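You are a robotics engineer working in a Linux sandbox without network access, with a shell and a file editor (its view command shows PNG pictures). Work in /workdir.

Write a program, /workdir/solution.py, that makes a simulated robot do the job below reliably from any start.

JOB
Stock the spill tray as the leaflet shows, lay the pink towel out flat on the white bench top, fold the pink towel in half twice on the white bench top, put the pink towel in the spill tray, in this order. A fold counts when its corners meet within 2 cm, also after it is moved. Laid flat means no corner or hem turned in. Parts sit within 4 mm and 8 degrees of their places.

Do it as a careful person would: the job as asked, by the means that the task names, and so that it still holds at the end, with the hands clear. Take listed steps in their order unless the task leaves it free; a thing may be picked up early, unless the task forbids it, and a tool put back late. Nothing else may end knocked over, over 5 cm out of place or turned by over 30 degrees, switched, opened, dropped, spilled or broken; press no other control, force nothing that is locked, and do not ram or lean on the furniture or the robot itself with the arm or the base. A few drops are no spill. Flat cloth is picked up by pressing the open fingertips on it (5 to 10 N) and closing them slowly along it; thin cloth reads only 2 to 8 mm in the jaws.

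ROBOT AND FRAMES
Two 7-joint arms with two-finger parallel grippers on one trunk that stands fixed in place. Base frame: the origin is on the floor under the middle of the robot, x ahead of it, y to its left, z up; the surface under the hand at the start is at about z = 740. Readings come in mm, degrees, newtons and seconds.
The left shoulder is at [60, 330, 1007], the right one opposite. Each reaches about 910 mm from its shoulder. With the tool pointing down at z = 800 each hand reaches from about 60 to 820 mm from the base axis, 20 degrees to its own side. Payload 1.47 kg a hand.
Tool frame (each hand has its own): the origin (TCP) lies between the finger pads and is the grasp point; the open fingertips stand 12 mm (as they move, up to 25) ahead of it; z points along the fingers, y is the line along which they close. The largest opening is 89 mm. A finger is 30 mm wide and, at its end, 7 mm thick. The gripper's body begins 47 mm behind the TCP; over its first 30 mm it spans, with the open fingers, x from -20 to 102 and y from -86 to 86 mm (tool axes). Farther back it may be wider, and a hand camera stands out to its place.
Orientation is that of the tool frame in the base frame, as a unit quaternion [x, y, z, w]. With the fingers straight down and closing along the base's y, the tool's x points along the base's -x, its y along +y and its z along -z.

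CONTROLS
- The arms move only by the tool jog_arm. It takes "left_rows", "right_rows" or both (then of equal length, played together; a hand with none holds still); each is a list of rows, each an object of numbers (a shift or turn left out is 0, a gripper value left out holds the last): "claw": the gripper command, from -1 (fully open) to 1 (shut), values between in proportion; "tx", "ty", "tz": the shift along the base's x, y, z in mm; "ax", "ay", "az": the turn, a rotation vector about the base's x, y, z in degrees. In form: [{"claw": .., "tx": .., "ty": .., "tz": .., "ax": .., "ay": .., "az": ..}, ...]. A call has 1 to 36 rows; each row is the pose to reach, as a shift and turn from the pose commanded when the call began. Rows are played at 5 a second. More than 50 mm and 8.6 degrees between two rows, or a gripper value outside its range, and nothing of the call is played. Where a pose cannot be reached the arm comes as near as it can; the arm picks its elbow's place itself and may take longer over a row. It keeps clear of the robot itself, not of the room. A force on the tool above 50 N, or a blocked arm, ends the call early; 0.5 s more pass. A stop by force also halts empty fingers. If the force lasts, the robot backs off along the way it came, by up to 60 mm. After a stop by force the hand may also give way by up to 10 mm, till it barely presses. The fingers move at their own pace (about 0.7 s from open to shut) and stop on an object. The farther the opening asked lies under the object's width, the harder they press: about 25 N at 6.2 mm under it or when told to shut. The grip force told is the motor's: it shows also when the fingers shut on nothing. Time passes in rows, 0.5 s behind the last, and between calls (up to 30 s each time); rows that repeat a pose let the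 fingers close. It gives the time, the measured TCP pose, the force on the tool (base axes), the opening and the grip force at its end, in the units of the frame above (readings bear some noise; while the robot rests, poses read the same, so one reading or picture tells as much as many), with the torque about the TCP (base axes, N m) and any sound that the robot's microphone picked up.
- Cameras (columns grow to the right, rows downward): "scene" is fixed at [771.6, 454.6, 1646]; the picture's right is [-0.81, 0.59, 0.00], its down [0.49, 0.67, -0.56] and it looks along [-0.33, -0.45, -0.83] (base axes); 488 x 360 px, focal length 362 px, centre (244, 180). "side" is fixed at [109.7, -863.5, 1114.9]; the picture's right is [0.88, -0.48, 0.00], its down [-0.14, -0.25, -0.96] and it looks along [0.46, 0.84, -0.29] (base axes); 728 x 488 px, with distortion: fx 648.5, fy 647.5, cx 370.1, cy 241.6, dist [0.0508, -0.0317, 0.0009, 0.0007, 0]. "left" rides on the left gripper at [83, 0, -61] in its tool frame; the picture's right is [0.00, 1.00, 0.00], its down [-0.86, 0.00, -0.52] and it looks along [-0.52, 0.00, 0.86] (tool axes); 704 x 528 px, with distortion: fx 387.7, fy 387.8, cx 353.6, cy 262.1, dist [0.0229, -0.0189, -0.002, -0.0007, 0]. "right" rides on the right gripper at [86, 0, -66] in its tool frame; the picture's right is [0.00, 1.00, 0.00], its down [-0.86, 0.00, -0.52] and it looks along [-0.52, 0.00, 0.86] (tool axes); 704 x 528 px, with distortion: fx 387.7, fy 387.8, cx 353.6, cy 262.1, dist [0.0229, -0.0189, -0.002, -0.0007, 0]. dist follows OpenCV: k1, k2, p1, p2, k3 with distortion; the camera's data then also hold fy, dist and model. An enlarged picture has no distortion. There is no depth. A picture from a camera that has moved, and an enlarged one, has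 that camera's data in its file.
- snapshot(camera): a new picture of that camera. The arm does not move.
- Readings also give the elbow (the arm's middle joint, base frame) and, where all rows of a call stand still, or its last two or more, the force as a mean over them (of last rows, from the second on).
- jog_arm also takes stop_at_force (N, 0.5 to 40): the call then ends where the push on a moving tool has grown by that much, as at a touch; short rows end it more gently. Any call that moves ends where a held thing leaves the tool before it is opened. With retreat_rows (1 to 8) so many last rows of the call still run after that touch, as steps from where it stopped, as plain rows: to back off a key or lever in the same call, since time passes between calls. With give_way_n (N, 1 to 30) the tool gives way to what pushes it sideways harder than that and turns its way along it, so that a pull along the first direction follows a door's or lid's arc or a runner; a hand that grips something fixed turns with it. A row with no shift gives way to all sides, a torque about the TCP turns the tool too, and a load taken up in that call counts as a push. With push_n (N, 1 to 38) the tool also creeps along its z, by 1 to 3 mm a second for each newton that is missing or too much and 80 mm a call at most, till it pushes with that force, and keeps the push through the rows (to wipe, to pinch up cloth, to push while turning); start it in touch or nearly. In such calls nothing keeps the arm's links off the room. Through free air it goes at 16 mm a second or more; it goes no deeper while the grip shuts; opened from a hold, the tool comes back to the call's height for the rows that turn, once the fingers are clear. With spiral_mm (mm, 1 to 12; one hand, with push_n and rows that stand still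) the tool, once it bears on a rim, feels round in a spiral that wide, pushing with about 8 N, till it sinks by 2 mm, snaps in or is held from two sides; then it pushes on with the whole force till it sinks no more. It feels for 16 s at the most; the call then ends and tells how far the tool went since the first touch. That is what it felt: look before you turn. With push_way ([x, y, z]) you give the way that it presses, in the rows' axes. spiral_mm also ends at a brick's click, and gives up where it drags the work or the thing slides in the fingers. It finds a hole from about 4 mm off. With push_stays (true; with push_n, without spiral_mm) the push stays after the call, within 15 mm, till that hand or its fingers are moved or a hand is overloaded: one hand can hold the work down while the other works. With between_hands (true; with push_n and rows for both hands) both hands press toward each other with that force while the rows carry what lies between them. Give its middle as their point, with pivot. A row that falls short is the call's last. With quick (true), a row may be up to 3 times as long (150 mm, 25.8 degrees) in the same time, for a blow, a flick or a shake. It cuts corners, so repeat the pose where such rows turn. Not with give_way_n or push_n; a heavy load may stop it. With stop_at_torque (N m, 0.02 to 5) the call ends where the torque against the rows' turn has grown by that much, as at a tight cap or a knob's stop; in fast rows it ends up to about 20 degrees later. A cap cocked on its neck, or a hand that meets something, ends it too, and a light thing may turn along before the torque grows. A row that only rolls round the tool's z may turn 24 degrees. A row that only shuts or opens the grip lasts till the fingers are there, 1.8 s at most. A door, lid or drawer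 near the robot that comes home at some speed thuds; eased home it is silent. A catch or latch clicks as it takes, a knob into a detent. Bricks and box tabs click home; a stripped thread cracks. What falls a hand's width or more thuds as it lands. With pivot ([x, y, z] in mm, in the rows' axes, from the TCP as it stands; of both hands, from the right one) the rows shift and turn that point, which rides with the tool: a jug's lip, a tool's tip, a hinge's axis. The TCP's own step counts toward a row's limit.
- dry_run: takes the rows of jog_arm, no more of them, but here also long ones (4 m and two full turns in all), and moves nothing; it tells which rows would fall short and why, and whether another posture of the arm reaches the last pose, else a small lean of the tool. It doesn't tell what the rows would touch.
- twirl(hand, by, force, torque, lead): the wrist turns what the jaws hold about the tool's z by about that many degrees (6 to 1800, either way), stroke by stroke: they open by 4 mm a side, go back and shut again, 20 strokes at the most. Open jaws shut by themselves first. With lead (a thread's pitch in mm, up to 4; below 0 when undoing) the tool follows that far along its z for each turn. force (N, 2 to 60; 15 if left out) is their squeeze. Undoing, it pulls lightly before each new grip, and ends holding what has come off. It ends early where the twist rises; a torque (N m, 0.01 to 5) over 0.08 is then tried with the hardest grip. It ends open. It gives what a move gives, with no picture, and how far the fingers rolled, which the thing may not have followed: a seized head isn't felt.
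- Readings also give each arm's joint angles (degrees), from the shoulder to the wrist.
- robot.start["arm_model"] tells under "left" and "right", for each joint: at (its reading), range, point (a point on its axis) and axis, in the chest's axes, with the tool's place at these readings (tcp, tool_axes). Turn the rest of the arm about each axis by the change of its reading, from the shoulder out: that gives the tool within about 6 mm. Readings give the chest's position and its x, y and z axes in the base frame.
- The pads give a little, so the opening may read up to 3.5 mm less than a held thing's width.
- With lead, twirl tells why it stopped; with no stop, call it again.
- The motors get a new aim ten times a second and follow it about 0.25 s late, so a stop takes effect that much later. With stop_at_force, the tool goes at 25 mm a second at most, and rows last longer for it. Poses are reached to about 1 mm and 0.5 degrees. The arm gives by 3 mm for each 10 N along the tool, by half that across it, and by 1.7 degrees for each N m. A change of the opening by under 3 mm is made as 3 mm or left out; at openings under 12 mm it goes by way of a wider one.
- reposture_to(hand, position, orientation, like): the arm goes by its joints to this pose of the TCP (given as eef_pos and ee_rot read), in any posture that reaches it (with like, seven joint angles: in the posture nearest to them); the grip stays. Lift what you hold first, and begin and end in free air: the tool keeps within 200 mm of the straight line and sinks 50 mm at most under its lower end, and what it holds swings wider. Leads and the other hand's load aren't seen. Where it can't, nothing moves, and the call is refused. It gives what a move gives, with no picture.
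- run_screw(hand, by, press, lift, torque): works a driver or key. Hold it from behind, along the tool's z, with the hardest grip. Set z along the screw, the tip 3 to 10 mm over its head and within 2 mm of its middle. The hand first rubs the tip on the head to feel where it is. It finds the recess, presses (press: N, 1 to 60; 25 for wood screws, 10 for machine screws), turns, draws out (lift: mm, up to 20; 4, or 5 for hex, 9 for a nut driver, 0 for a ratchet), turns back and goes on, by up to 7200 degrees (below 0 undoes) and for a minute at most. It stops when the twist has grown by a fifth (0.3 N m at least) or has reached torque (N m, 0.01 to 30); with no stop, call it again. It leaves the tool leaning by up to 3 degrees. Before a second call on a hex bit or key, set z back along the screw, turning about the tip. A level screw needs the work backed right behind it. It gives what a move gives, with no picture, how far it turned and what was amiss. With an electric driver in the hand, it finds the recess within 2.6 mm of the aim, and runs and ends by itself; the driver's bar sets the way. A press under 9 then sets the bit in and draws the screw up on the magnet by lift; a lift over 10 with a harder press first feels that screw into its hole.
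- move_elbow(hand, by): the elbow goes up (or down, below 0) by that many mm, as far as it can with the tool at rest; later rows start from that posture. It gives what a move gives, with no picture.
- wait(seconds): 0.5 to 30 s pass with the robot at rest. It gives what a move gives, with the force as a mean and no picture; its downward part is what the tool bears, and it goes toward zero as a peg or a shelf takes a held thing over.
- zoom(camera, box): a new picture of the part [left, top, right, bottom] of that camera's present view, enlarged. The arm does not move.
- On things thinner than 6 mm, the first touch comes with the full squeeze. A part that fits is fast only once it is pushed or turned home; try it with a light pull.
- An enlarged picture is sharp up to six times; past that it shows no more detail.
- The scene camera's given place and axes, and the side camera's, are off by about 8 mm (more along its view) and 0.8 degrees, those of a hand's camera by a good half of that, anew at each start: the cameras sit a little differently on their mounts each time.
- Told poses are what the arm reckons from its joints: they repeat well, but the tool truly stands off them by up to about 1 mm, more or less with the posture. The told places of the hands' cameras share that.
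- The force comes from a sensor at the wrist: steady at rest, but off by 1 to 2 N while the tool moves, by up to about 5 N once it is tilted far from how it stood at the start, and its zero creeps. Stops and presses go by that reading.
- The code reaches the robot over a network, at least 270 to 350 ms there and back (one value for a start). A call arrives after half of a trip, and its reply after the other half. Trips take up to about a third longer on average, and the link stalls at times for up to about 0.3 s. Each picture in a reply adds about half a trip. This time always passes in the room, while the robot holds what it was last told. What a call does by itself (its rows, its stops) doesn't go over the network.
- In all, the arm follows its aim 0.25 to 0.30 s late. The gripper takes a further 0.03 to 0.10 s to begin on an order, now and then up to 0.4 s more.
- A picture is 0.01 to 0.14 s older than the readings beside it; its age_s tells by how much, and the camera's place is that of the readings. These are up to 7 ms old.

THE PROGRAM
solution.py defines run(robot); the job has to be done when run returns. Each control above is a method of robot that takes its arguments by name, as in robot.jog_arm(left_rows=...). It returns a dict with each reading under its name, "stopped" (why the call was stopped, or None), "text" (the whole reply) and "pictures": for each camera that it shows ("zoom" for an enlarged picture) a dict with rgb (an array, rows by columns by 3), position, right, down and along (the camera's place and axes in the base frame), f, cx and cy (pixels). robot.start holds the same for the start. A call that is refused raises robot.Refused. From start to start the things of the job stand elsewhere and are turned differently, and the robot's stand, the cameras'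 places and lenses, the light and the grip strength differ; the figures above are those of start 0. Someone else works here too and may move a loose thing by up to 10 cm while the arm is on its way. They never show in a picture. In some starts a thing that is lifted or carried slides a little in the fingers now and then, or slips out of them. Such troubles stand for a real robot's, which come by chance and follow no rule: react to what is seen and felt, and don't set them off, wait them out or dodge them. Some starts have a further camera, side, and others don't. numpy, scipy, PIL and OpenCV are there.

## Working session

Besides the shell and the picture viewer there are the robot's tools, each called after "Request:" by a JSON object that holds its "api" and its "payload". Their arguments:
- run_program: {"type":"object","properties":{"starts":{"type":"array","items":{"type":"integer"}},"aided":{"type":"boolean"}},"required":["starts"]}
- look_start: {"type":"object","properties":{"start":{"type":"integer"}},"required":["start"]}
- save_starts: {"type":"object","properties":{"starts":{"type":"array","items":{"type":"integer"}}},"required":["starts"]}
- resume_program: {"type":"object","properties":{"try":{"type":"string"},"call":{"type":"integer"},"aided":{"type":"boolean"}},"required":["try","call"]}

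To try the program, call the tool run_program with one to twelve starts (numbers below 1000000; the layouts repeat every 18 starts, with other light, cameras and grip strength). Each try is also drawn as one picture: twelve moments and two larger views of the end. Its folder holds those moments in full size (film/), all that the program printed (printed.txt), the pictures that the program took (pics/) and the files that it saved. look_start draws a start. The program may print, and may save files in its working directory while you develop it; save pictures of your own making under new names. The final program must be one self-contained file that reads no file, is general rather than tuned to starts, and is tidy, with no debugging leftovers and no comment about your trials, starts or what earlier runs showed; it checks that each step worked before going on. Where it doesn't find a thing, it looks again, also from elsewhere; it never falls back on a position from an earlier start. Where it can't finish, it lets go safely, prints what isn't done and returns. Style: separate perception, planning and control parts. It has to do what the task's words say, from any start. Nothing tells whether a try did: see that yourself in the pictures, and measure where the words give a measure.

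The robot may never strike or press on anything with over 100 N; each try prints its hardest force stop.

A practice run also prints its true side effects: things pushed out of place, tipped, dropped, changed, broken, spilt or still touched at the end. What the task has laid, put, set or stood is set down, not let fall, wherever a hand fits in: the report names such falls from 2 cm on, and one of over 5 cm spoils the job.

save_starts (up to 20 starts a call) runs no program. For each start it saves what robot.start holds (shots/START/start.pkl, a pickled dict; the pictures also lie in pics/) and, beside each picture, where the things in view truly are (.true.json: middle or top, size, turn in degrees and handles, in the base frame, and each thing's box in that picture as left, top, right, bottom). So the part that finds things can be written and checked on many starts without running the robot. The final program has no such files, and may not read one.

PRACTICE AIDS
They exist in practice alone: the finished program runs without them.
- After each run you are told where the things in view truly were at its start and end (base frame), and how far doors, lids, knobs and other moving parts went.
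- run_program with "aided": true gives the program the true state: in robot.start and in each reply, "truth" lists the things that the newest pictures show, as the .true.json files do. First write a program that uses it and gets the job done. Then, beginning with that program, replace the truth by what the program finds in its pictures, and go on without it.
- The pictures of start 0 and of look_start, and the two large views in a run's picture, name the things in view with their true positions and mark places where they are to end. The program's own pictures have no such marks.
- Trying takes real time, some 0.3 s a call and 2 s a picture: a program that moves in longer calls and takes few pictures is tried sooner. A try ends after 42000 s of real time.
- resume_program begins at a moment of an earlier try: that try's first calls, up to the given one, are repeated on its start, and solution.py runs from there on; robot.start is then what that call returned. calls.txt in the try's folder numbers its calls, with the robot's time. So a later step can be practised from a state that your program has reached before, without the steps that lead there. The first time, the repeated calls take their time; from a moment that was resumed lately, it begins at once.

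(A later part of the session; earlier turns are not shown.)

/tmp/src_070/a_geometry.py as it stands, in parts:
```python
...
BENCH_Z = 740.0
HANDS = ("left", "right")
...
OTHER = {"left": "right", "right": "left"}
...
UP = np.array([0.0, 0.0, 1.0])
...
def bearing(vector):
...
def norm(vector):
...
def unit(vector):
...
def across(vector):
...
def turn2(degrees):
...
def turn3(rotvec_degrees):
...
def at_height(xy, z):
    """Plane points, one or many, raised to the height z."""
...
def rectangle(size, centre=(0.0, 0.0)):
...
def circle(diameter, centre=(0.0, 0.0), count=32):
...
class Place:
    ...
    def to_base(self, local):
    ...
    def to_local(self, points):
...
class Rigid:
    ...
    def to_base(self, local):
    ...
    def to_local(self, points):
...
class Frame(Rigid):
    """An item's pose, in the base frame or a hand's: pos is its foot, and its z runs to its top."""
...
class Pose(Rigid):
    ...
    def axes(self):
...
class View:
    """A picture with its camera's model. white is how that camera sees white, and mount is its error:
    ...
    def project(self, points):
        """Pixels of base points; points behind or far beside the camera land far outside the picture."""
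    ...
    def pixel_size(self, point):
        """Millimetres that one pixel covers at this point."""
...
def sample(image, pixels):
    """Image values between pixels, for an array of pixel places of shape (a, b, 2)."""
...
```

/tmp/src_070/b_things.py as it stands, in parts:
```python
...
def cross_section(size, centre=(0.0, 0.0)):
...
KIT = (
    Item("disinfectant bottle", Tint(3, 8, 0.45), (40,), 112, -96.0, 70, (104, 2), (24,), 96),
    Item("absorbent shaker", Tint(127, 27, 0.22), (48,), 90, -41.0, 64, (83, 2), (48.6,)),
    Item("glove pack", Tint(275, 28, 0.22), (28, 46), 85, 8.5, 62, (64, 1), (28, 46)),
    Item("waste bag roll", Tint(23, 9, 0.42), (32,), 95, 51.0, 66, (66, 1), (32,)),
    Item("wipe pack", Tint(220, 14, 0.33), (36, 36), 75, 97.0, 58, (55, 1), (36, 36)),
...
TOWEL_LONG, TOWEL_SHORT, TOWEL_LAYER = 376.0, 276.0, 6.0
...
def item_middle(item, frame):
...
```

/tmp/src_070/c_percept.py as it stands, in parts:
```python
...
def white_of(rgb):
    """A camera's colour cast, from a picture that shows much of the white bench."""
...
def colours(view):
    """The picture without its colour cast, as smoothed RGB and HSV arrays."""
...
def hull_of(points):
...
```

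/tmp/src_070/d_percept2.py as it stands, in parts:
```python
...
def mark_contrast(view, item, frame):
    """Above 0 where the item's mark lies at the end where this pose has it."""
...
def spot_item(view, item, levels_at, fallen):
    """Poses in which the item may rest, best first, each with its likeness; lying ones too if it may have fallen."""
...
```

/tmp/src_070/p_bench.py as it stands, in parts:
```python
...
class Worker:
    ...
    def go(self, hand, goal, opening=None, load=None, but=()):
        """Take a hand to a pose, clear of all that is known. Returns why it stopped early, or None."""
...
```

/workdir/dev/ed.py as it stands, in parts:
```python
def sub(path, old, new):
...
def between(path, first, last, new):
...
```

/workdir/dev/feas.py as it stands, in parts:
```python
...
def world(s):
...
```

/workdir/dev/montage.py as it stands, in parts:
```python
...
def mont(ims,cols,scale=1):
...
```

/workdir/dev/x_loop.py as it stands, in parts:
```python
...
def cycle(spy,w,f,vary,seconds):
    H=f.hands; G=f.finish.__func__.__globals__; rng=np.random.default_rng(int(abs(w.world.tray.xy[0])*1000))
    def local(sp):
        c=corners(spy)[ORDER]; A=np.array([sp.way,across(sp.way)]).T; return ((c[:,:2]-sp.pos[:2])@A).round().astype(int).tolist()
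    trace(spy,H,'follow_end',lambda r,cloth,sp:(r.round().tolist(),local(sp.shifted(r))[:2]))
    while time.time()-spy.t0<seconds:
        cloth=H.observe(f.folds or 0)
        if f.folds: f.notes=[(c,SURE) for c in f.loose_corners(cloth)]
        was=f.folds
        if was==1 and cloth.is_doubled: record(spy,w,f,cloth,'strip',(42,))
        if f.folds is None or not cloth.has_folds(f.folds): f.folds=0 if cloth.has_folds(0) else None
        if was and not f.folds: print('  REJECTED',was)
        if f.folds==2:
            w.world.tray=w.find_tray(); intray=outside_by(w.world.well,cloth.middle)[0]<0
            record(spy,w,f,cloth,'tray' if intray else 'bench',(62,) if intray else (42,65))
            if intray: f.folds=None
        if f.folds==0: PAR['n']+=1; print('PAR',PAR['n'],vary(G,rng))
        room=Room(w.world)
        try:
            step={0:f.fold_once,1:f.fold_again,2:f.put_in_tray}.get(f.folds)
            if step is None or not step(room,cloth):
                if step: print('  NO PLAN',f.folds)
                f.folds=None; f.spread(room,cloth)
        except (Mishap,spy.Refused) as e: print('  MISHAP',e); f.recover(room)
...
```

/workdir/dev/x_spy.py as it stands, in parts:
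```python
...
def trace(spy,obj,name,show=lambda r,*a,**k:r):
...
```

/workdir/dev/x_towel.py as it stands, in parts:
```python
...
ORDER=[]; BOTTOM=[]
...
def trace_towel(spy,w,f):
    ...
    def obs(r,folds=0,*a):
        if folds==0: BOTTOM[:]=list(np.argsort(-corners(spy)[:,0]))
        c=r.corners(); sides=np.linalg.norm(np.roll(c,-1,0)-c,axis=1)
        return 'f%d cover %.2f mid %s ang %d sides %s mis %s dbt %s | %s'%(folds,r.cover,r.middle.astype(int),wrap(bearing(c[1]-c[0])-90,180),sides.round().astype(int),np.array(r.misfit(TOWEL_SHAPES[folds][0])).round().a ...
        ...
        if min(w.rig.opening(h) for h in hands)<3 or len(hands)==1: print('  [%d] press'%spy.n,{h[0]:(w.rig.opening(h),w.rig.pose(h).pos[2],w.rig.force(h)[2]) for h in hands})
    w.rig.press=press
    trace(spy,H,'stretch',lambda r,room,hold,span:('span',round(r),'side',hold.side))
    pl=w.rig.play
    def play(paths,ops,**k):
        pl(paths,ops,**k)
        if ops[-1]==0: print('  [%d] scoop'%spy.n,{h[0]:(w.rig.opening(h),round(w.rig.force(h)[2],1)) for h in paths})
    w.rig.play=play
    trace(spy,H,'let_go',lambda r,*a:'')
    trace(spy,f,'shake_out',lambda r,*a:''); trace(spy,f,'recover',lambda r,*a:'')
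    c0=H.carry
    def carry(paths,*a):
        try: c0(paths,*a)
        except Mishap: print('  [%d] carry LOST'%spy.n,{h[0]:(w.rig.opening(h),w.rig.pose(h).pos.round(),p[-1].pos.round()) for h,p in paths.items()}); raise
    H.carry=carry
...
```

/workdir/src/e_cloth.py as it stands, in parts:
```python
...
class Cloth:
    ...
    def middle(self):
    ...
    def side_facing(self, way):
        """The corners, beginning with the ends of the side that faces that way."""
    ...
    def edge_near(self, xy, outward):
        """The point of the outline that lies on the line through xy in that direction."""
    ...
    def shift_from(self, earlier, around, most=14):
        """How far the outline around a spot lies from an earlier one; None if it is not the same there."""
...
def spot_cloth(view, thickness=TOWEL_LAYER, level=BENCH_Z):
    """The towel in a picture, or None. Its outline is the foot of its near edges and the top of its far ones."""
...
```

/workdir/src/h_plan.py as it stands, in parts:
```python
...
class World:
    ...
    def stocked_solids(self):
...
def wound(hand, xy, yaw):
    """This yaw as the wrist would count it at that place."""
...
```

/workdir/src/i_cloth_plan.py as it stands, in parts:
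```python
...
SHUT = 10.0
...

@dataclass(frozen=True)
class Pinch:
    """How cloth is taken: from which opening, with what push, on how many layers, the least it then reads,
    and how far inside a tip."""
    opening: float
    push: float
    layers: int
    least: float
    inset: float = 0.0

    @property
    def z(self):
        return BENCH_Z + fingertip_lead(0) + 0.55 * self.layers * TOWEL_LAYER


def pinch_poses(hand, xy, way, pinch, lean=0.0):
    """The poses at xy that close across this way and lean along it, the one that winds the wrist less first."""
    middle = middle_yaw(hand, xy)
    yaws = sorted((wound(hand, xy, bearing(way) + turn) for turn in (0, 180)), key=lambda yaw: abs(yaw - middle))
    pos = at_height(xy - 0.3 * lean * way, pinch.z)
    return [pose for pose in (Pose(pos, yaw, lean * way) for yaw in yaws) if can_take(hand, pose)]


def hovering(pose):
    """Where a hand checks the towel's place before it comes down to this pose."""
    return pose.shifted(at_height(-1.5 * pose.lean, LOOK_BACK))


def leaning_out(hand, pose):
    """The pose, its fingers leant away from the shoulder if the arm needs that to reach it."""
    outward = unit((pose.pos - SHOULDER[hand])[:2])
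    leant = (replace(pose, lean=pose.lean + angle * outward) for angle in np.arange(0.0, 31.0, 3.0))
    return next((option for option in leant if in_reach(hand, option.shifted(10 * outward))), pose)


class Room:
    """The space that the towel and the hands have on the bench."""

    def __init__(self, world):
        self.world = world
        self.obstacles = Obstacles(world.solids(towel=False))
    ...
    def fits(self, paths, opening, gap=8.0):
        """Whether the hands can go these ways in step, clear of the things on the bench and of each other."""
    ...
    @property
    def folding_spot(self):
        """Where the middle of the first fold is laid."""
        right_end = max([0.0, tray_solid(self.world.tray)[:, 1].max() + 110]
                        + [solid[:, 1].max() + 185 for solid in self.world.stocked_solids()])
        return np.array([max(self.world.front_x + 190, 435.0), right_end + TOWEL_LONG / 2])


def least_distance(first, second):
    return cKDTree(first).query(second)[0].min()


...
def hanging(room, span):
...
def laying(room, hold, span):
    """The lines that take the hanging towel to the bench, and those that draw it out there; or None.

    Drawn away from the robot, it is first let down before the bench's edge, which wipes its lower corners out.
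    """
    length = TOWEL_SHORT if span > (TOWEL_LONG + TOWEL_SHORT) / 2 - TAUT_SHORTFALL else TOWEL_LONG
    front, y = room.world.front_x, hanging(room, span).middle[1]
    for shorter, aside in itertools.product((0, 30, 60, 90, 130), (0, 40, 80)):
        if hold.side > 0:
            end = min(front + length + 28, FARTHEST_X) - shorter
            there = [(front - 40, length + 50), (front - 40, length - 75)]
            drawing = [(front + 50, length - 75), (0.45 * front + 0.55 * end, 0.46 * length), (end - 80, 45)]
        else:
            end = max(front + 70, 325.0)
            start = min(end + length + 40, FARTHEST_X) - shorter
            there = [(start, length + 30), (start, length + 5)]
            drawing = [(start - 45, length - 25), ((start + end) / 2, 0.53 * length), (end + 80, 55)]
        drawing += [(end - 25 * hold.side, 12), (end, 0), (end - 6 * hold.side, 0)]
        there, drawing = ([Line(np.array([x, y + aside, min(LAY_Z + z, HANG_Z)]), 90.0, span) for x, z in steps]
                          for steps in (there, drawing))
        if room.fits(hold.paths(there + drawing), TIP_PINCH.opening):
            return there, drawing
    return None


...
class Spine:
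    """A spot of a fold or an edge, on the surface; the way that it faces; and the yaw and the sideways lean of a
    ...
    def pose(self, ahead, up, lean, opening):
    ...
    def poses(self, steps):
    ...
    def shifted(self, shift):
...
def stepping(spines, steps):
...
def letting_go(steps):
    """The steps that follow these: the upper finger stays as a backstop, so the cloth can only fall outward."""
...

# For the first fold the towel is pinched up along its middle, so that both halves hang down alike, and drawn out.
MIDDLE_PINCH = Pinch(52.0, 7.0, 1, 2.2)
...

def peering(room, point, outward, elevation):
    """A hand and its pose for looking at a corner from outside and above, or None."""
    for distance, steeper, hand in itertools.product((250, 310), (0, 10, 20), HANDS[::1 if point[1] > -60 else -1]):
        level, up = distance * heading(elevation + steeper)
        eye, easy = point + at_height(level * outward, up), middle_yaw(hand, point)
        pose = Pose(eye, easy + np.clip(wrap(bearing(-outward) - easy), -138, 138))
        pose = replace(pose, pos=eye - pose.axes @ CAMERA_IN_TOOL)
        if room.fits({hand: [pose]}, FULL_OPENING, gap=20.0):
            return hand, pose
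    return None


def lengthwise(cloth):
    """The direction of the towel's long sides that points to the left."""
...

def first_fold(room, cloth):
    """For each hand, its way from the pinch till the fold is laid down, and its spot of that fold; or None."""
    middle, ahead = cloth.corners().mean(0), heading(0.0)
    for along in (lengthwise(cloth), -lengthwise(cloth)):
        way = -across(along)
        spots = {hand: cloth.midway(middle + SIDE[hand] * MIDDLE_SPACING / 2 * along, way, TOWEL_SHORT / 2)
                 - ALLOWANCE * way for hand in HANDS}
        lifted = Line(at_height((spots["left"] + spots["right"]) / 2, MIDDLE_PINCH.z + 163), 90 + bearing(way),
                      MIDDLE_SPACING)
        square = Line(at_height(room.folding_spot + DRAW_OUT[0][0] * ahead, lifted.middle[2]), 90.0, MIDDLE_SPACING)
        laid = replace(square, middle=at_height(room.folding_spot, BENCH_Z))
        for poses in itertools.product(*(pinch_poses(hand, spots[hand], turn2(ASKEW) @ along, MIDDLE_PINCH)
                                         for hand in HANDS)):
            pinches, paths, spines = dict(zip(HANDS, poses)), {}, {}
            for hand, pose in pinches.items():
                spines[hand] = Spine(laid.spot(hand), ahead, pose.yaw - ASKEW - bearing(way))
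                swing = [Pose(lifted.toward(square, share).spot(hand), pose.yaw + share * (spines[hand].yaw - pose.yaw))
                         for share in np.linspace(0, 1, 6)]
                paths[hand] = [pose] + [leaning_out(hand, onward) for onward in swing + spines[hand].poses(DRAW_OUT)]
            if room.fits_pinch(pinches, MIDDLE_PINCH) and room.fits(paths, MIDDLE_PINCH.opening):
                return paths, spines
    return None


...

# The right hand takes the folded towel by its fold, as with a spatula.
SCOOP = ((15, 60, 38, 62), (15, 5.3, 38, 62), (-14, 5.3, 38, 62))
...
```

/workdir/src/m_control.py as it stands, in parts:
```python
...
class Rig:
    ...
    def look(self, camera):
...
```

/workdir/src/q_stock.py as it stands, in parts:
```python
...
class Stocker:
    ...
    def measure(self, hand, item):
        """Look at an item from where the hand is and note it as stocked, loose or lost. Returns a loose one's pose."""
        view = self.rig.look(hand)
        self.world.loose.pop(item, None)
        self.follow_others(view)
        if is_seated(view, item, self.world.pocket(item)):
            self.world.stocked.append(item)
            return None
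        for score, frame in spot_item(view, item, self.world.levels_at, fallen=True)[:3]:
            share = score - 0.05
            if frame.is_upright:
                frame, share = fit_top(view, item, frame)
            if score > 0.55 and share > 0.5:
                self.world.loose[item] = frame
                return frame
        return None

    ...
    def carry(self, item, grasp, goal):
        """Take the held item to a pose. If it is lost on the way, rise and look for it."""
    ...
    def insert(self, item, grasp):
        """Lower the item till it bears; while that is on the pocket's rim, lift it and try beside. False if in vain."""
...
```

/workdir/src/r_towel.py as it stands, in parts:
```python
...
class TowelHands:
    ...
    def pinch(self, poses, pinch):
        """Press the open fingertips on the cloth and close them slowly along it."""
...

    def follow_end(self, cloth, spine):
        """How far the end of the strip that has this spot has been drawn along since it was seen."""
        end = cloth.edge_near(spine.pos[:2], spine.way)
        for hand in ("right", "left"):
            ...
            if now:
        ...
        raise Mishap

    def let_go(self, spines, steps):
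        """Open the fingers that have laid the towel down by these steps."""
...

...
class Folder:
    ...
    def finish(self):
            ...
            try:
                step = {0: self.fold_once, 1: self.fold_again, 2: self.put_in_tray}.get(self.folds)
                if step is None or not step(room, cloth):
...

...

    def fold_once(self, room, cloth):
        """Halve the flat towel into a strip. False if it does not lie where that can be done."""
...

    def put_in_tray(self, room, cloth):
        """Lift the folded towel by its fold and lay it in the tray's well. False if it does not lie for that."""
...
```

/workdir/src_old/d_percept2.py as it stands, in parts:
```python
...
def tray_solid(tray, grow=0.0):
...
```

```bash
cd /workdir && cat dev/res.sh dev/last.sh dev/tc.py dev/ed.py dev/show.py; ls dev; cat dev/x_res*.py | head -40; sed -n 1,125p src/h_plan.py
```

```text
#!/bin/bash
# res.sh run "python lines to run with spy,w,rig,f"  -> builds a program that resumes with that run's known state
cd /workdir
{ echo "STATE=$(grep -h '^STATE' runs/$1/log.txt | head -1 | cut -c7-)"
cat <<'PY'
def run(robot):
    import sys; sys.stdout=open('log.txt','w',buffering=1)
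    spy=Spy(robot); w=Worker(spy); spy.rig=rig=w.rig; print('STATE',STATE)
    w.world=World(Place(np.array(STATE[0][:2]),STATE[0][2]),Place(np.array(STATE[1][:2]),STATE[1][2]),STATE[2],None,{},list(KIT))
    rig.mounts.update({'left':np.array(STATE[3][0]),'right':np.array(STATE[3][1])})
    rig.whites.update({h:np.float32(x) for h,x in zip(HANDS,STATE[4])} if len(STATE)>4 else {})
    w.world.towel=rectangle((200,300),(STATE[2]+200,100))
    f=Folder(w); trace_towel(spy,w,f)
    try:
PY
echo "${2:-f.finish()}" | sed 's/^/        /'
cat <<'PY'
        print('DONE',spy.n,tinfo(spy))
    except Exception: traceback.print_exc(file=sys.stdout)
    spy.dump()
PY
} > dev/x_res.py
dev/build.sh dev/x_spy.py dev/x_towel.py dev/x_carry.py dev/x_res.py
#!/bin/bash
cd /workdir; r=$(ls runs | tail -1); echo $r; grep -v '^  File\|^    [a-z]\|^Traceb\|^STATE\|\^\^\|~~' runs/$r/log.txt | sed 's/d01,12,23,30,02,13//; s/array//g' | cut -c1-${1:-300}
import pickle,sys,numpy as np
for a in sys.argv[1:]:
    run,r=a.split(':'); lo,hi=map(int,r.split('-')); print(run)
    for e in pickle.load(open(f'runs/{run}/data.pkl','rb')):
        t=[t for t in e['truth'] if t['name']=='pink towel']
        if t and lo<=int(e['tag'])<=hi: print(' ',e['tag'],e['cam'],np.array(t[0]['own_corners']).astype(int).tolist(),t[0]['centre'])
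def sub(path, old, new):
    path='/workdir/'+path; s=open(path).read(); assert s.count(old)==1,(path,old[:60],s.count(old)); open(path,'w').write(s.replace(old,new))
def between(path, first, last, new):
    path='/workdir/'+path; s=open(path).read(); i=s.index(first); j=len(s) if last is None else s.index(last,i+1); open(path,'w').write(s[:i]+new+s[j:])
"""show.py cols scale run:tag,tag ..."""
import sys;sys.path.insert(0,'/workdir/dev')
from montage import *
ims=[]
for a in sys.argv[3:]:
    run,tags=a.split(':'); d=pickle.load(open(f'/workdir/runs/{run}/data.pkl','rb')); es=[]
    for t in tags.split(','):
        if '-' in t: lo,hi=map(int,t.split('-')); es+=[x for x in d if lo<=int(x['tag'])<=hi]
        else: es+=[x for x in d if int(x['tag'])>=int(t)][:1]
    for e in es:
        im=e['pic']['rgb'][...,::-1].copy(); cv2.putText(im,f"{run[-7:]} {e['tag']} {e['cam']}",(5,25),0,0.8,(0,0,255),2); ims.append(im)
cv2.imwrite('/workdir/view/a.png',mont(ims,int(sys.argv[1]),float(sys.argv[2])))
build.sh
cc.py
common.py
cover.py
crop.py
dec.py
ds.py
ed.py
f1.py
feas.py
held.py
l.py
last.sh
lay.py
lg.sh
m2.py
m3.py
mc.py
mkset.py
montage.py
obs.py
old_i_cloth_plan.py.txt
old_r_towel.py.txt
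rcrop.py
res.sh
sets
show.py
sq.py
t1.py
t10.py
t11.py
t12.py
t13.py
t14.py
t15.py
t16.py
t17.py
t18.py
t19.py
t2.py
t3.py
t4.py
t5.py
t6.py
t7.py
t8.py
t9.py
tc.py
tl.sh
var.sh
why.py
x_all.py
x_carry.py
x_carry_old.py
x_e1.py
x_e2.py
x_e3.py
x_e4.py
x_e5.py
x_e6.py
x_gather.py
x_loop.py
x_res.py
x_rs.py
x_spy.py
x_stock.py
x_towel.py
x_tw.py
x_var.py
zooms.py
zs.py
STATE=[[550.7, -401.3, 25.6], [872.0, -298.0, -94.0], 320.0, [[-0.03, 0.05, 0.72, 4.08, -1.68, 1.58], [0.05, -0.0, 0.27, -3.92, -1.69, -9.37]], [[1.019, 1.005, 0.978], [1.002, 0.998, 1.0]]]
def run(robot):
    import sys; sys.stdout=open('log.txt','w',buffering=1)
    spy=Spy(robot); w=Worker(spy); spy.rig=rig=w.rig; print('STATE',STATE)
    w.world=World(Place(np.array(STATE[0][:2]),STATE[0][2]),Place(np.array(STATE[1][:2]),STATE[1][2]),STATE[2],None,{},list(KIT))
    rig.mounts.update({'left':np.array(STATE[3][0]),'right':np.array(STATE[3][1])})
    rig.whites.update({h:np.float32(x) for h,x in zip(HANDS,STATE[4])} if len(STATE)>4 else {})
    w.world.towel=rectangle((200,300),(STATE[2]+200,100))
    f=Folder(w); trace_towel(spy,w,f)
    try:
        f.folds=0
        f.fold_once(Room(w.world),f.hands.observe(0))
        c=f.hands.observe(1); cs=sorted(c.side_facing(np.array([-1.,0]))[:2],key=lambda p:p[1])
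        for hand,p in zip(('right','left'),cs):
            for el in (80,50,35): closeup(w,OTHER[hand],at_height(p,746),unit([-1,SIDE[hand]]),el)
        f.fold_again(Room(w.world),c); c=f.hands.observe(2); p=max(c.corners(),key=lambda p:p[1]-p[0])
        for el in (80,50,35): closeup(w,'right',at_height(p,752),unit([-1,1]),el)
        f.put_in_tray(Room(w.world),c); c=f.hands.observe(2); p=corners(spy).mean(0)
        for el in (80,60): closeup(w,'right',p,unit(p[:2]-c.middle),el,300)
        print('DONE',spy.n,tinfo(spy))
    except Exception: traceback.print_exc(file=sys.stdout)
    spy.dump()

# ======================================================================================
# Planning: what is where, reach and clearance
# ======================================================================================

SHOULDER = {hand: np.array([60.0, 330.0 * SIDE[hand], 1007.0]) for hand in HANDS}
ARM_SPAN = (150.0, 634.0)
WRIST_BEHIND_TCP, WRIST_OFFSET = 247.0, 76.0
CAMERA_IN_TOOL = np.array([85.0, 0.0, -63.0])
HIGH_Z = 1100.0
ROOM_TO_SLIDE = 30.0


@dataclass
class World:
    """What is known of the things on the bench."""
    tray: Place = None
    leaflet: Place = None
    front_x: float = None
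    towel: np.ndarray = None
    loose: dict = field(default_factory=dict)
    stocked: list = field(default_factory=list)

    @property
    def well(self):
        return self.tray.to_base(rectangle(WELL_SIZE, WELL_CENTRE))

    def pocket(self, item):
        """The item's pose when it is seated."""
        return Frame(self.tray.to_base([item.pocket_x, POCKET_Y, TRAY_FLOOR]), turn3(self.tray.yaw * UP))

    def stocked_solids(self):
        return [self.pocket(item).to_base(item_solid(item)) for item in self.stocked]

    def solids(self, but=(), towel=True, tray=True):
        found = [frame.to_base(item_solid(item)) for item, frame in self.loose.items() if item not in but]
        found += self.stocked_solids() + [self.leaflet.to_base(leaflet_solid())]
        if tray:
            found += tray_parts(self.tray)
        if towel and self.towel is not None:
            found.append(prism(self.towel, BENCH_Z, BENCH_Z + 60))
        return found

    def levels_at(self, xy):
        """The heights at which a thing about here could rest; none if it is off the bench or out of reach."""
        if (xy[0] < self.front_x - 25 or min(norm(xy - SHOULDER[hand][:2]) for hand in HANDS) > 880
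                or outside_by(rectangle(LEAFLET_FOOT), self.leaflet.to_local(xy))[0] < -15):
            return []
        on_tray = self.tray.to_local(xy)
        if outside_by(rectangle(TRAY_SIZE), on_tray)[0] < 0:
            return [TRAY_FLOOR] + [TRAY_TOP] * int(on_tray[1] > 35)
        if self.towel is not None and outside_by(self.towel, xy)[0] < -15:
            return [BENCH_Z, BENCH_Z + 20, BENCH_Z + 40]
        return [BENCH_Z]


class Obstacles:
    def __init__(self, solids):
        self.faces = [np.unique(ConvexHull(solid).equations.round(4), axis=0) for solid in solids]

    def gap(self, points):
        """The least distance from these points to any obstacle, or a little less."""
        points = np.reshape(points, (-1, 3))
        return min((float((points @ f[:, :3].T + f[:, 3]).max(1).min()) for f in self.faces), default=np.inf)


class Relief:
    """How high a point has to be, over each spot of the bench, to keep a margin from all that stands there."""

    def __init__(self, solids, margin=18.0):
        self.grid = LevelMap((-200, -1100), (1300, 1100), margin / 3)
        self.tops = np.full(self.grid.points.shape[:2], BENCH_Z + margin)
        disc = cv2.getStructuringElement(cv2.MORPH_ELLIPSE, (7, 7))
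        for solid in solids:
            near = cv2.dilate(self.grid.fill(hull_of(solid[:, :2])).astype(np.uint8), disc) > 0
            faces = ConvexHull(solid).equations
            faces = faces[faces[:, 2] > 0.1]
            tops = ((margin - faces[:, 3] - self.grid.points[near] @ faces[:, :2].T) / faces[:, 2]).min(1)
            self.tops[near] = np.maximum(self.tops[near], tops)

    def lift(self, points):
        """How far these points have to rise, all together, to be clear."""
        cells = np.clip(np.round(self.grid.to_cells(points)).astype(int), 0, np.array(self.tops.shape[::-1]) - 1)
        return float((self.tops[cells[..., 1], cells[..., 0]] - points[..., 2]).max())


def block(xs, ys, zs, spacing=15.0):
    axes = [np.linspace(low, high, int(np.ceil(abs(high - low) / spacing)) + 1) for low, high in (xs, ys, zs)]
    return np.stack(np.meshgrid(*axes), -1).reshape(-1, 3)


def hand_points(opening):
    """Points that fill a hand, in its tool frame."""
    half = opening / 2
    parts = [block((-20, 20), (-half - 42, half + 42), (-77, -47)), block((60, 104), (-24, 24), (-85, -47)),
             block((-65, 65), (-65, 65), (-300, -90), 33.0)]
    for side in (-1, 1):
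        parts.append(block((-15, 15), (side * half, side * (half + 11)), (-20, fingertip_lead(opening))))
        parts.append(block((-15, 15), (side * half, side * (half + 26)), (-47, -25)))
    return np.vstack(parts)


def in_reach(hand, pose):
    fingers = pose.axes[:, 2]
    to_shoulder = SHOULDER[hand] - (pose.pos - WRIST_BEHIND_TCP * fingers)
    along = to_shoulder @ fingers
    span = np.hypot(along, norm(to_shoulder - along * fingers) - WRIST_OFFSET)
    return ARM_SPAN[0] < span < ARM_SPAN[1]


def middle_yaw(hand, xy):
    """The yaw at which the wrist has the most play."""
    return bearing(np.asarray(xy)[:2] - SHOULDER[hand][:2]) + SIDE[hand] * 172.0


def wound(hand, xy, yaw):
    """This yaw as the wrist would count it at that place."""
    return middle_yaw(hand, xy) + wrap(yaw - middle_yaw(hand, xy))


def can_take(hand, pose):
    return in_reach(hand, pose) and abs(pose.yaw - middle_yaw(hand, pose.pos)) < 152.0


def route(hand, start, goal, world, opening, load=None, but=()):
```

```bash
cd /workdir && sed -n 60,150p src/d_percept2.py; grep -h STATE runs/070_*/log.txt runs/073_*/log.txt | cut -c7-66 | sort -u | awk 'NR%1==0' | head -30
```

```text
    return np.array([moments["m10"], moments["m01"]]) / max(moments["m00"], 1e-6)


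def blobs(view, item):
    """Convex outlines of the patches of an item's colour; patches that a label parts are also given joined."""
    mask = tint_mask(view, item.tint).astype(np.uint8)
    outlines = [hull_of(contour[:, 0]) for contour in cv2.findContours(mask, cv2.RETR_EXTERNAL,
                                                                      cv2.CHAIN_APPROX_SIMPLE)[0]]
    outlines = sorted((o for o in outlines if area_of(o) > 12), key=area_of, reverse=True)[:10]
    joined = [hull_of(np.vstack(pair)) for pair in itertools.combinations(outlines, 2)
              if area_of(hull_of(np.vstack(pair))) < 3.5 * sum(map(area_of, pair))]
    return outlines + joined


def edge_share(view, solids, slack):
    """How much of these solids' outlines runs within so many millimetres of an edge in the picture, from 0 to 1."""
    pixels, ways = map(np.concatenate, zip(*(along_outline(silhouette(view, solid), 3.0) for solid in solids)))
    reach = max(2.0, round(slack / view.pixel_size(solids[0].mean(0))))
    steps = np.arange(-reach - 1.5, reach + 1.6)
    profile = sample(colours(view)[0], pixels[:, None] + steps[None, :, None] * across(ways.T).T[:, None])
    change = np.linalg.norm(profile[:, 3:] - profile[:, :-3], axis=2).max(1)
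    seen = view.shows(pixels, reach + 2)
    return float(np.clip(change[seen] / 8 - 0.5, 0, 1).sum() / max(seen.sum(), 0.7 * len(seen)))


def likeness(view, item, frame, blob):
    """How well the item in this pose explains a patch of its colour, from 0 to 1."""
    score = overlap(silhouette(view, frame.to_base(item_solid(item, tinted=True))), blob)
    if score < 0.4 or not item.tinted_from:
        return score
    return score * min(0.55 + 0.55 * edge_share(view, [frame.to_base(item_body(item))], 1.5), 1.0)


def mark_contrast(view, item, frame):
    """Above 0 where the item's mark lies at the end where this pose has it."""
    def level(height):
        band = covered_by(view, [frame.to_base(prism(0.8 * cross_section(item.size), height - 4, height + 4))])
        return colours(view)[1][band, item.mark[1]].mean() if band.any() else 0.0
    return level(item.height - item.mark[0]) - level(item.mark[0])


def attitudes(item, fallen):
    upright = [turn3(yaw * UP) for yaw in ([0.0] if item.is_round else np.arange(0.0, 180.0, 10.0))]
    lying = [turn3(yaw * UP) @ turn3([0.0, 90.0, 0.0]) @ turn3(roll * UP)
             for yaw in np.arange(0.0, 360.0 if item.tinted_from else 180.0, 6.0)
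             for roll in ([0.0] if len(set(item.size)) == 1 else [0.0, 90.0])]
    return upright + lying if fallen else upright


def spot_item(view, item, levels_at, fallen):
    """Poses in which the item may rest, best first, each with its likeness; lying ones too if it may have fallen."""
    tinted = item_solid(item, tinted=True)
    found = []
    for blob in blobs(view, item):
        middle = middle_of(blob)
        rough = view.on_level(middle, BENCH_Z + tinted[:, 2].mean())
        if not 0.1 < area_of(blob) * view.pixel_size(rough) ** 2 / (item.tinted_size[0] * np.ptp(tinted[:, 2])) < 5:
            continue
        tries = []
        for level, axes in itertools.product(levels_at(rough[:2]), attitudes(item, fallen)):
            frame = resting(item, rough[:2], axes, level)
            z = frame.to_base(tinted)[:, 2].mean()
            for _ in range(2):
                drawn = middle_of(silhouette(view, frame.to_base(tinted)))
                frame = replace(frame, pos=frame.pos + view.on_level(middle, z) - view.on_level(drawn, z))
            tries.append((likeness(view, item, frame, blob) - (0.0 if frame.is_upright else 0.05), frame))
        if tries:
            score, frame = max(tries, key=lambda entry: entry[0])
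            if not frame.is_upright and not item.tinted_from and mark_contrast(view, item, frame) < 0:
                frame = Frame(frame.to_base(item.height * UP), turn3(180 * UP) @ frame.axes)
            found.append((score, frame))
    return sorted(found, key=lambda entry: -entry[0])


def spot_in_hand(view, item, held):
    """Where a held item now sits in the tool frame: it may have slid down, or swung between the pads."""
    hand = view.hand_pose
    parts = [item_body(item), at_height(cross_section(item.tinted_size), item.height)]
    patches, tinted = blobs(view, item), tint_mask(view, item.tint)

    def moved(slide, swing):
        turn = turn3([0.0, swing, 0.0])
        return Frame(turn @ (held.pos - slide * hand.axes[2]), turn @ held.axes)

    def edges(frame):
        return edge_share(view, [hand.carrying(frame).to_base(part) for part in parts], 2.0)

    def colour(frame):
        solid = hand.carrying(frame).to_base(item_solid(item, tinted=True))
        if item.tinted_from:
            inside = tinted[covered_by(view, [solid])]
[[429.3, -270.9, 53.9], [736.0, -154.0, -90.0], 218.0, [[0.4
[[438.4, -263.0, -84.6], [728.0, -194.0, -96.0], 220.0, [[0.
[[445.9, -359.3, -130.1], [760.0, -354.0, -90.0], 218.0, [[-
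[[446.1, -358.8, -130.4], [760.0, -354.0, -90.0], 220.0, [[0
[[451.8, -265.3, -164.8], [768.0, -246.0, -98.0], 216.0, [[0
[[452.9, -266.4, -165.0], [768.0, -250.0, -98.0], 218.0, [[-
[[456.8, -449.5, -4.3], [748.0, -286.0, -100.0], 218.0, [[-0
[[458.0, -449.5, -4.3], [756.0, -290.0, -100.0], 220.0, [[0.
[[464.5, -401.5, -168.5], [768.0, -202.0, -90.0], 218.0, [[-
[[478.2, -352.8, -90.9], [772.0, -298.0, -96.0], 220.0, [[-0
[[483.0, -270.5, 15.8], [856.0, -170.0, -90.0], 268.0, [[0.1
[[489.7, -302.5, -80.8], [800.0, -242.0, -96.0], 268.0, [[-0
[[505.3, -257.7, -137.2], [836.0, -110.0, -82.0], 270.0, [[0
[[505.7, -258.4, -137.2], [844.0, -114.0, -82.0], 268.0, [[0
[[535.0, -370.6, 117.1], [864.0, -362.0, -92.0], 318.0, [[-0
[[538.0, -332.4, -130.0], [912.0, -150.0, -90.0], 320.0, [[-
[[538.7, -334.3, -130.0], [912.0, -154.0, -92.0], 320.0, [[0
[[543.4, -403.8, 38.0], [904.0, -262.0, -90.0], 318.0, [[-0.
[[551.1, -402.5, 25.6], [868.0, -298.0, -96.0], 320.0, [[0.3
[[553.2, -505.6, -27.0], [868.0, -170.0, -92.0], 318.0, [[0.
[[554.1, -505.2, -26.9], [864.0, -170.0, -92.0], 318.0, [[0.
[[576.6, -310.1, 0.8], [888.0, -262.0, -84.0], 316.0, [[-0.3
```

```bash
cd /workdir && cat dev/common.py | head -40; python - <<'EOF'
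import pickle
d=pickle.load(open('/workdir/runs/074_start35/data.pkl','rb'))
print(len(d),[(e['tag'],e['cam']) for e in d][-14:])
for t in d[-1]['truth']:
    if 'waste' in t['name']: print(t)
EOF
grep -l LYING runs/*/log.txt | tr '\n' ' '
```

```text
import sys,glob,pickle,json
sys.path.insert(0,'/workdir/dev')
from montage import mont
for f in sorted(glob.glob('/workdir/src/*.py')): exec(compile(open(f).read(),f,'exec'))
def tdict(tr):
    return {t['name']+('T' if 'top' in t else ''):t for t in tr}
def start_truth(s):
    T={}
    for f in glob.glob(f'/workdir/shots/{s}/pics/*.true.json'): T.update(tdict(json.load(open(f))['things']))
    return T
def start(s): return pickle.load(open(f'/workdir/shots/{s}/start.pkl','rb'))
def save(im,name='a'): cv2.imwrite(f'/workdir/view/{name}.png',np.ascontiguousarray(im[...,::-1]) if im.ndim==3 else im)
def poly(im,px,col,closed=True,k=1):
    cv2.polylines(im,[np.round(((np.asarray(px)+.5)*k-.5)*16).astype(np.int32)],closed,col,1,cv2.LINE_AA,4)
def loadpic(path):
    p=json.load(open(path[:-4]+'.json')); p['rgb']=cv2.imread(path)[...,::-1].copy(); return p
23 [('33', 'left'), ('35', 'left'), ('48', 'left'), ('53', 'right'), ('58', 'left'), ('63', 'right'), ('68', 'left'), ('73', 'right'), ('78', 'left'), ('83', 'right'), ('88', 'left'), ('93', 'right'), ('98', 'left'), ('103', 'right')]
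{'name': 'waste bag roll', 'centre': [590.0, 120.0, 756.0], 'size': [32.0, 32.0, 95.0], 'yaw': -172.0, 'tilt': 90, 'foot_top_z': [737.0, 775.0]}
runs/026_start11/log.txt runs/026_start2/log.txt runs/026_start8/log.txt runs/026_start9/log.txt runs/048_start8/log.txt runs/070_start16/log.txt runs/073_start24/log.txt runs/073_start30/log.txt runs/073_start35/log.txt runs/074_start35/log.txt 
```

```bash
cd /workdir && cat > /tmp/e.py <<'EOF'
import sys; sys.path.insert(0,'/workdir/dev')
from ed import *
between('src/d_percept2.py','def mark_contrast','def attitudes','''def mark_contrast(view, item, frame):
    """Above 0 where the item's mark lies at the end where this pose has it, on the side that faces the camera."""
    corners = cross_section(item.size)
    side = max((corners + np.roll(corners, 1, 0)) / 2, key=lambda xy: unit(xy) @ frame.to_local(view.position)[:2])

    def level(height):
        patch = [[at_height(side + aside * across(unit(side)), height + up) for aside in range(-5, 6)] for up in range(-4, 5)]
        return sample(colours(view)[1], view.project(frame.to_base(patch)))[..., item.mark[1]].mean()
    return level(item.height - item.mark[0]) - level(item.mark[0])


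''')
EOF
python /tmp/e.py; cat > /tmp/t.py <<'EOF'
exec(open('/workdir/dev/common.py').read())
ims=[]
for run in '026_start11 026_start2 026_start8 026_start9 048_start8 070_start16 073_start24 073_start35 074_start35'.split():
    try: d=pickle.load(open(f'/workdir/runs/{run}/data.pkl','rb'))
    except Exception: continue
    n=0
    for e in d:
        if e['cam'] not in HANDS: continue
        for it in KIT:
            t=[t for t in e['truth'] if t['name']==it.name and t.get('tilt',0)>80 and t['centre'][2]<775]
            if not t or n>3 and run[:3]!='074' or n>7: continue
            v=View(e['pic'],white_of(e['pic']['rgb']) if e.get('white') is None else e['white'],e.get('mount'))
            r=spot_item(v,it,lambda xy:[BENCH_Z],True)
            if r and r[0][0]>0.55 and not r[0][1].is_upright and norm(item_middle(it,r[0][1])-t[0]['centre'])<20:
                f=r[0][1]; n+=1; c=mark_contrast(v,it,f); print(run,e['tag'],e['cam'],it.name,round(f.yaw),t[0]['yaw'],round(float(c),2))
                px=v.project(item_middle(it,f)); h=70/v.pixel_size(f.pos); im=v.rgb.copy(); cv2.circle(im,tuple(v.project(f.to_base(it.height*UP)).astype(int).tolist()),4,(0,255,0),-1)
                ims.append(cv2.resize(cv2.getRectSubPix(im,(int(2*h),)*2,tuple(map(float,px))),(120,120))[...,::-1])
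cv2.imwrite('/workdir/view/a.png',mont(ims,8,1))
EOF
python /tmp/t.py
```

```text
026_start2 64 right disinfectant bottle -120 147.0 0.15
026_start2 69 right disinfectant bottle -120 147.0 0.13
026_start2 73 right disinfectant bottle -126 147.0 0.11
026_start2 75 right disinfectant bottle -126 147.0 0.16
073_start24 94 right absorbent shaker -144 -48.0 0.04
073_start24 95 right absorbent shaker -144 -48.0 0.07
073_start24 100 left absorbent shaker 42 -48.0 0.13
073_start24 102 left absorbent shaker 42 -48.0 0.14
073_start35 148 right waste bag roll -42 50.0 0.16
073_start35 149 right waste bag roll -42 50.0 0.16
073_start35 152 right waste bag roll 138 50.0 0.04
073_start35 154 right waste bag roll 138 50.0 0.09
074_start35 3 right waste bag roll 138 50.0 0.03
074_start35 5 right waste bag roll 138 50.0 0.1
074_start35 15 left waste bag roll -42 50.0 0.24
074_start35 17 left waste bag roll -42 50.0 0.36
074_start35 27 left waste bag roll -42 48.0 0.3
074_start35 29 left waste bag roll -42 48.0 0.3
074_start35 33 left waste bag roll -42 48.0 0.16
074_start35 35 left waste bag roll -42 48.0 0.15
```

View /workdir/view/a.png

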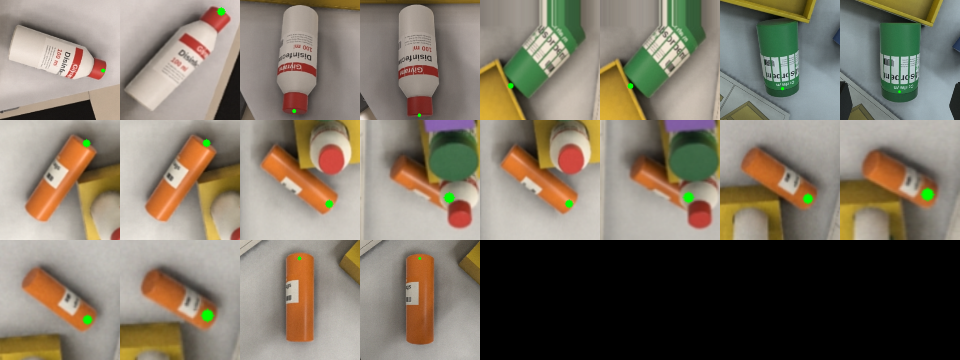

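```bash
cd /workdir && cp -r src /tmp/src_074 && cat > /tmp/e.py <<'EOF'
import sys; sys.path.insert(0,'/workdir/dev')
from ed import *
sub('src/d_percept2.py','''                frame = Frame(frame.to_base(item.height * UP), turn3(180 * UP) @ frame.axes)
''','''                frame = end_for_end(item, frame)
''')
sub('src/d_percept2.py','''def attitudes(''','''def end_for_end(item, frame):
    return Frame(frame.to_base(item.height * UP), turn3(180 * UP) @ frame.axes)


def as_before(view, item, frame, before):
    """A lying item's pose with its top where it was before, unless its mark clearly shows otherwise."""
    if before is None or frame.axes[:, 2] @ before.axes[:, 2] > -0.9 or item.tinted_from:
        return frame
    return frame if mark_contrast(view, item, frame) > 0.12 else end_for_end(item, frame)


def attitudes(''')
sub('src/q_stock.py','''        self.world.loose.pop(item, None)
        self.follow''','''        before = self.world.loose.pop(item, None)
        self.follow''')
sub('src/q_stock.py','''                self.world.loose[item] = frame
                return frame
        return None''','''                self.world.loose[item] = as_before(view, item, frame, before)
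                return self.world.loose[item]
        return None''')

between('src/i_cloth_plan.py','# For the first fold the towel is pinched','def peering','')
between('src/i_cloth_plan.py','def first_fold','# The right hand takes the folded','''@dataclass(frozen=True)
class Fold:
    """How both hands take one edge of the towel onto the opposite one.

    turn is the way that the edge goes, counted from the towel's length. Each hand's lane gives the side of that way
    from which it is measured, and how far in it lies. The hands lean apart by splay, so that the wrists have room.
    Taking the edge up draws the other one nearer, and the cloth gathered in the jaws unfolds as it is let go.
    """
    turn: float
    lanes: dict
    splay: float
    pinch: Pinch
    take_up: tuple
    drawn_nearer: float
    turn_over: tuple
    gathered: float

    @property
    def take(self):
        return 10, 5, 12, self.pinch.opening


FOLDS = (
    Fold(90.0, {"left": (-1, 45.0), "right": (1, 45.0)}, 0.0, Pinch(56.0, 8.0, 1, 2.2),
         ((-12, 40, 12, SHUT), (-20, 90, 10, SHUT), (-25, 110, 10, SHUT), (-105, 118, 0, SHUT)), 50.0,
         ((-75, 96, 4, SHUT), (-54, 70, 10, SHUT), (-38, 44, 10, SHUT), (-27, 25, 12, SHUT), (-20, 12, 12, SHUT)), 25.0),
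    Fold(0.0, {"left": (1, 119.0), "right": (1, 19.0)}, 10.0, Pinch(56.0, 8.0, 2, 3.5),
         ((-12, 40, 12, SHUT), (10, 110, 10, SHUT), (45, 150, 10, SHUT), (-60, 168, 0, SHUT)), 148.0,
         ((-110, 135, 4, SHUT), (-70, 100, 10, SHUT), (-42, 55, 10, SHUT), (-27, 27, 12, SHUT), (-20, 14, 12, SHUT)), 25.0),
)


def folding(room, cloth, fold):
    """Each hand's spot at the edge that is taken and at the one that it goes to, or None."""
    rough = turn2(fold.turn) @ lengthwise(cloth)
    ends = {}
    for hand, (side, inset) in fold.lanes.items():
        corners = sorted(cloth.side_facing(side * across(rough))[:2], key=lambda corner: corner @ rough)
        ends[hand] = np.array([cloth.edge_near(corner - side * inset * across(rough), end * rough)
                               for corner, end in zip(corners, (-1, 1))])
    starts, goals = {}, {}
    for hand, (start, goal) in ends.items():
        way, apart = unit(goal - start), unit(start - ends[OTHER[hand]][0])
        for facing in (-apart, apart)[:1 if fold.splay else 2]:
            yaw = wound(hand, start, bearing(across(way) * (across(way) @ facing)))
            first = Spine(at_height(start, BENCH_Z), -way, yaw, -fold.splay * apart)
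            last = replace(first, pos=at_height(goal - fold.gathered * way, BENCH_Z + fold.pinch.layers * TOWEL_LAYER), way=way)
            path = first.poses((fold.take,) + fold.take_up) + last.shifted(-fold.drawn_nearer * way).poses(
                fold.turn_over + letting_go(fold.turn_over))
            if hand not in starts and room.fits({hand: path}, fold.pinch.opening):
                starts[hand], goals[hand] = first, last
    return (starts, goals) if len(starts) == 2 and lengthwise(cloth)[1] > 0.9 else None


''')
between('src/r_towel.py','    def follow_end','    def let_go','''    def follow_edge(self, cloth, spines, fold):
        """How far the towel's edge has been drawn along at each hand's spot of it, since it was seen."""
        shifts = {}
        for hand, spine in spines.items():
            edge = cloth.edge_near(spine.pos[:2], spine.way)
            now = spot_cloth(self.rig.look(hand), fold.pinch.layers * TOWEL_LAYER)
            if now:
                rough = now.edge_near(edge - fold.drawn_nearer * spine.way, spine.way) - edge
                fine = now.shift_from(replace(cloth, outline=cloth.outline + rough), edge + rough + 35 * spine.way, 30)
                if fine is not None:
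                    shifts[hand] = rough + fine
        if not shifts:
            raise Mishap
        return {hand: shifts.get(hand, shifts.get(OTHER[hand])) for hand in HANDS}

''')
between('src/r_towel.py','    def fold_once','    def put_in_tray','''    def fold(self, room, cloth):
        """Take one edge of the towel onto the opposite one. False if it does not lie where that can be done."""
        fold = FOLDS[self.folds]
        plan = folding(room, cloth, fold)
        if plan is None:
            return False
        starts, goals = plan
        self.hands.take(cloth, {hand: spine.pose(*fold.take) for hand, spine in starts.items()}, fold.pinch)
        self.hands.carry(stepping(starts, fold.take_up), 70)
        goals = {hand: goals[hand].shifted(shift) for hand, shift in self.hands.follow_edge(cloth, goals, fold).items()}
        self.hands.carry(stepping(goals, fold.turn_over), 70)
        self.hands.let_go(goals, fold.turn_over)
        self.folds, self.fold_faces, self.notes = self.folds + 1, -goals["left"].way, []
        self.world.towel = hull_of(np.vstack([rectangle((90, 90), goal.pos[:2] - 60 * goal.way) for goal in goals.values()]))
        return True

''')
sub('src/r_towel.py','{0: self.fold_once, 1: self.fold_again,','{0: self.fold, 1: self.fold,')
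sub('src/i_cloth_plan.py','''    front, y = room.world.front_x, hanging(room, span).middle[1]
''','''    front, y = room.world.front_x, hanging(room, span).middle[1]
    y = max(y, room.folding_y) if length == TOWEL_SHORT else y
''')
between('src/i_cloth_plan.py','    def folding_spot','def least_distance','''    def folding_y(self):
        """How far left the flat towel's middle has to lie, for both hands to have room at its right end."""
        return TOWEL_LONG / 2 + max([0.0, tray_solid(self.world.tray)[:, 1].max() + 110]
                                    + [solid[:, 1].max() + 185 for solid in self.world.stocked_solids()])


''')
sub('dev/x_towel.py','''    trace(spy,H,'let_go',lambda r,*a:'')''','''    def local(sps):
        out={}
        for h,sp in sps.items():
            c=corners(spy); c=c[np.argsort(np.linalg.norm(c[:,:2]-sp.pos[:2],axis=1))[:2 if f.folds==0 else 4]]
            if f.folds: c=corners(spy)[ORDER]
            else: c=c[np.argsort(c[:,2])]
            out[h[0]]=np.c_[(c[:,:2]-sp.pos[:2])@np.array([sp.way,across(sp.way)]).T,c[:,2]-743].round().astype(int).tolist()
        return str(out if f.folds==0 else out['r']).replace(' ','')
    spy.local=local
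    trace(spy,H,'follow_edge',lambda r,cloth,sps,fold:({h[0]:r[h].round().tolist() for h in r},local({h:sps[h].shifted(r[h]) for h in r})))
    lg=H.let_go
    def let_go(sps,steps):
        w.rig.look('right'); print('  [%d] before release'%spy.n,local(sps)); lg(sps,steps); w.rig.look('right'); print('  [%d] after release'%spy.n,local(sps))
    H.let_go=let_go''')
sub('dev/x_towel.py','BOTTOM[:]=list(np.argsort(-corners(spy)[:,0]))','BOTTOM[:]=list(np.argsort(corners(spy)[:,0]))')
sub('dev/x_loop.py','f.fold_once,1:f.fold_again','f.fold,1:f.fold')
between('dev/x_loop.py','    def local(sp)','    while time','')
EOF
python /tmp/e.py; cat dev/x_carry.py | head -5; dev/res.sh 048_start10 "f.folds=0
f.fold(Room(w.world),f.hands.observe(0))
c=f.hands.observe(1)
print(f.fold(Room(w.world),c)); c=f.hands.observe(2)"
```

```text
def watch(spy,w,f,on=True):
    rig=w.rig; H=f.hands; G=f.finish.__func__.__globals__
    trace(spy,H,'follow_end',lambda r,*a:(r,corners(spy).round().tolist()))
    l0=H.let_go
    def let_go(sp,*a):
2789 solution.py
```

Request:
{"api": "resume_program", "payload": {"try": "048_start10", "call": 335, "aided": true}}

```text
start 10: the program ran to its end; ended at 764 s after 4 calls; force stops 0; side effects: none; picture: runs/075_start10/film.png
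truly, at the start (base frame, mm): spill tray middle [552.0, -402.0, 756.0], turned 26.0 degrees; disinfectant bottle middle [763.0, 202.0, 796.0], turned -31.0 degrees; absorbent shaker middle [660.0, 171.0, 785.0], turned 12.0 degrees; glove pack middle [433.0, 369.0, 782.0], turned -27.0 degrees; waste bag roll middle [824.0, 286.0, 787.0], turned -118.0 degrees; wipe pack middle [688.0, 39.0, 777.0], turned -21.0 degrees; pink towel middle [449.0, -66.0, 760.0], its own corners [[476.0, -41.0, 743.0], [507.0, -177.0, 743.0], [361.0, -170.0, 743.0], [433.0, -14.0, 794.0]], 32% lying open; white bench top top [678.0, -130.0, 740.0], turned -90.0 degrees; spill tray top [566.0, -433.0, 744.0], turned 26.0 degrees
truly, at the end (base frame, mm): spill tray middle [552.0, -402.0, 756.0], turned 26.0 degrees; disinfectant bottle middle [423.0, -354.0, 800.0], turned -64.0 degrees; absorbent shaker middle [472.0, -332.0, 789.0], turned -24.0 degrees; glove pack middle [517.0, -309.0, 786.0], turned -154.0 degrees; waste bag roll middle [554.0, -291.0, 791.0], turned -152.0 degrees; wipe pack middle [596.0, -272.0, 781.0], turned -65.0 degrees; pink towel middle [505.0, 133.0, 743.0], its own corners [[644.0, 321.0, 745.0], [646.0, -52.0, 747.0], [371.0, -54.0, 743.0], [370.0, 322.0, 743.0]], 100% lying open; white bench top top [678.0, -130.0, 740.0], turned -90.0 degrees; spill tray top [566.0, -433.0, 744.0], turned 26.0 degrees
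```

```bash
cd /workdir; dev/last.sh
```

```text
075_start10
  [2 t761] observe f0 cover 1.02 mid [506 133] ang 0 sides [375 273 377 276] mis [3 9 1] dbt 0.0 | open 1.00 top 747 z[2, 4, 0, 0]  [373, 275, 376, 274, 463, 464]
TypeError: bad operand type for unary -: 'NoneType'
REAL 3 {'jog_arm': 2, 'snapshot': 2} 2 pics
```

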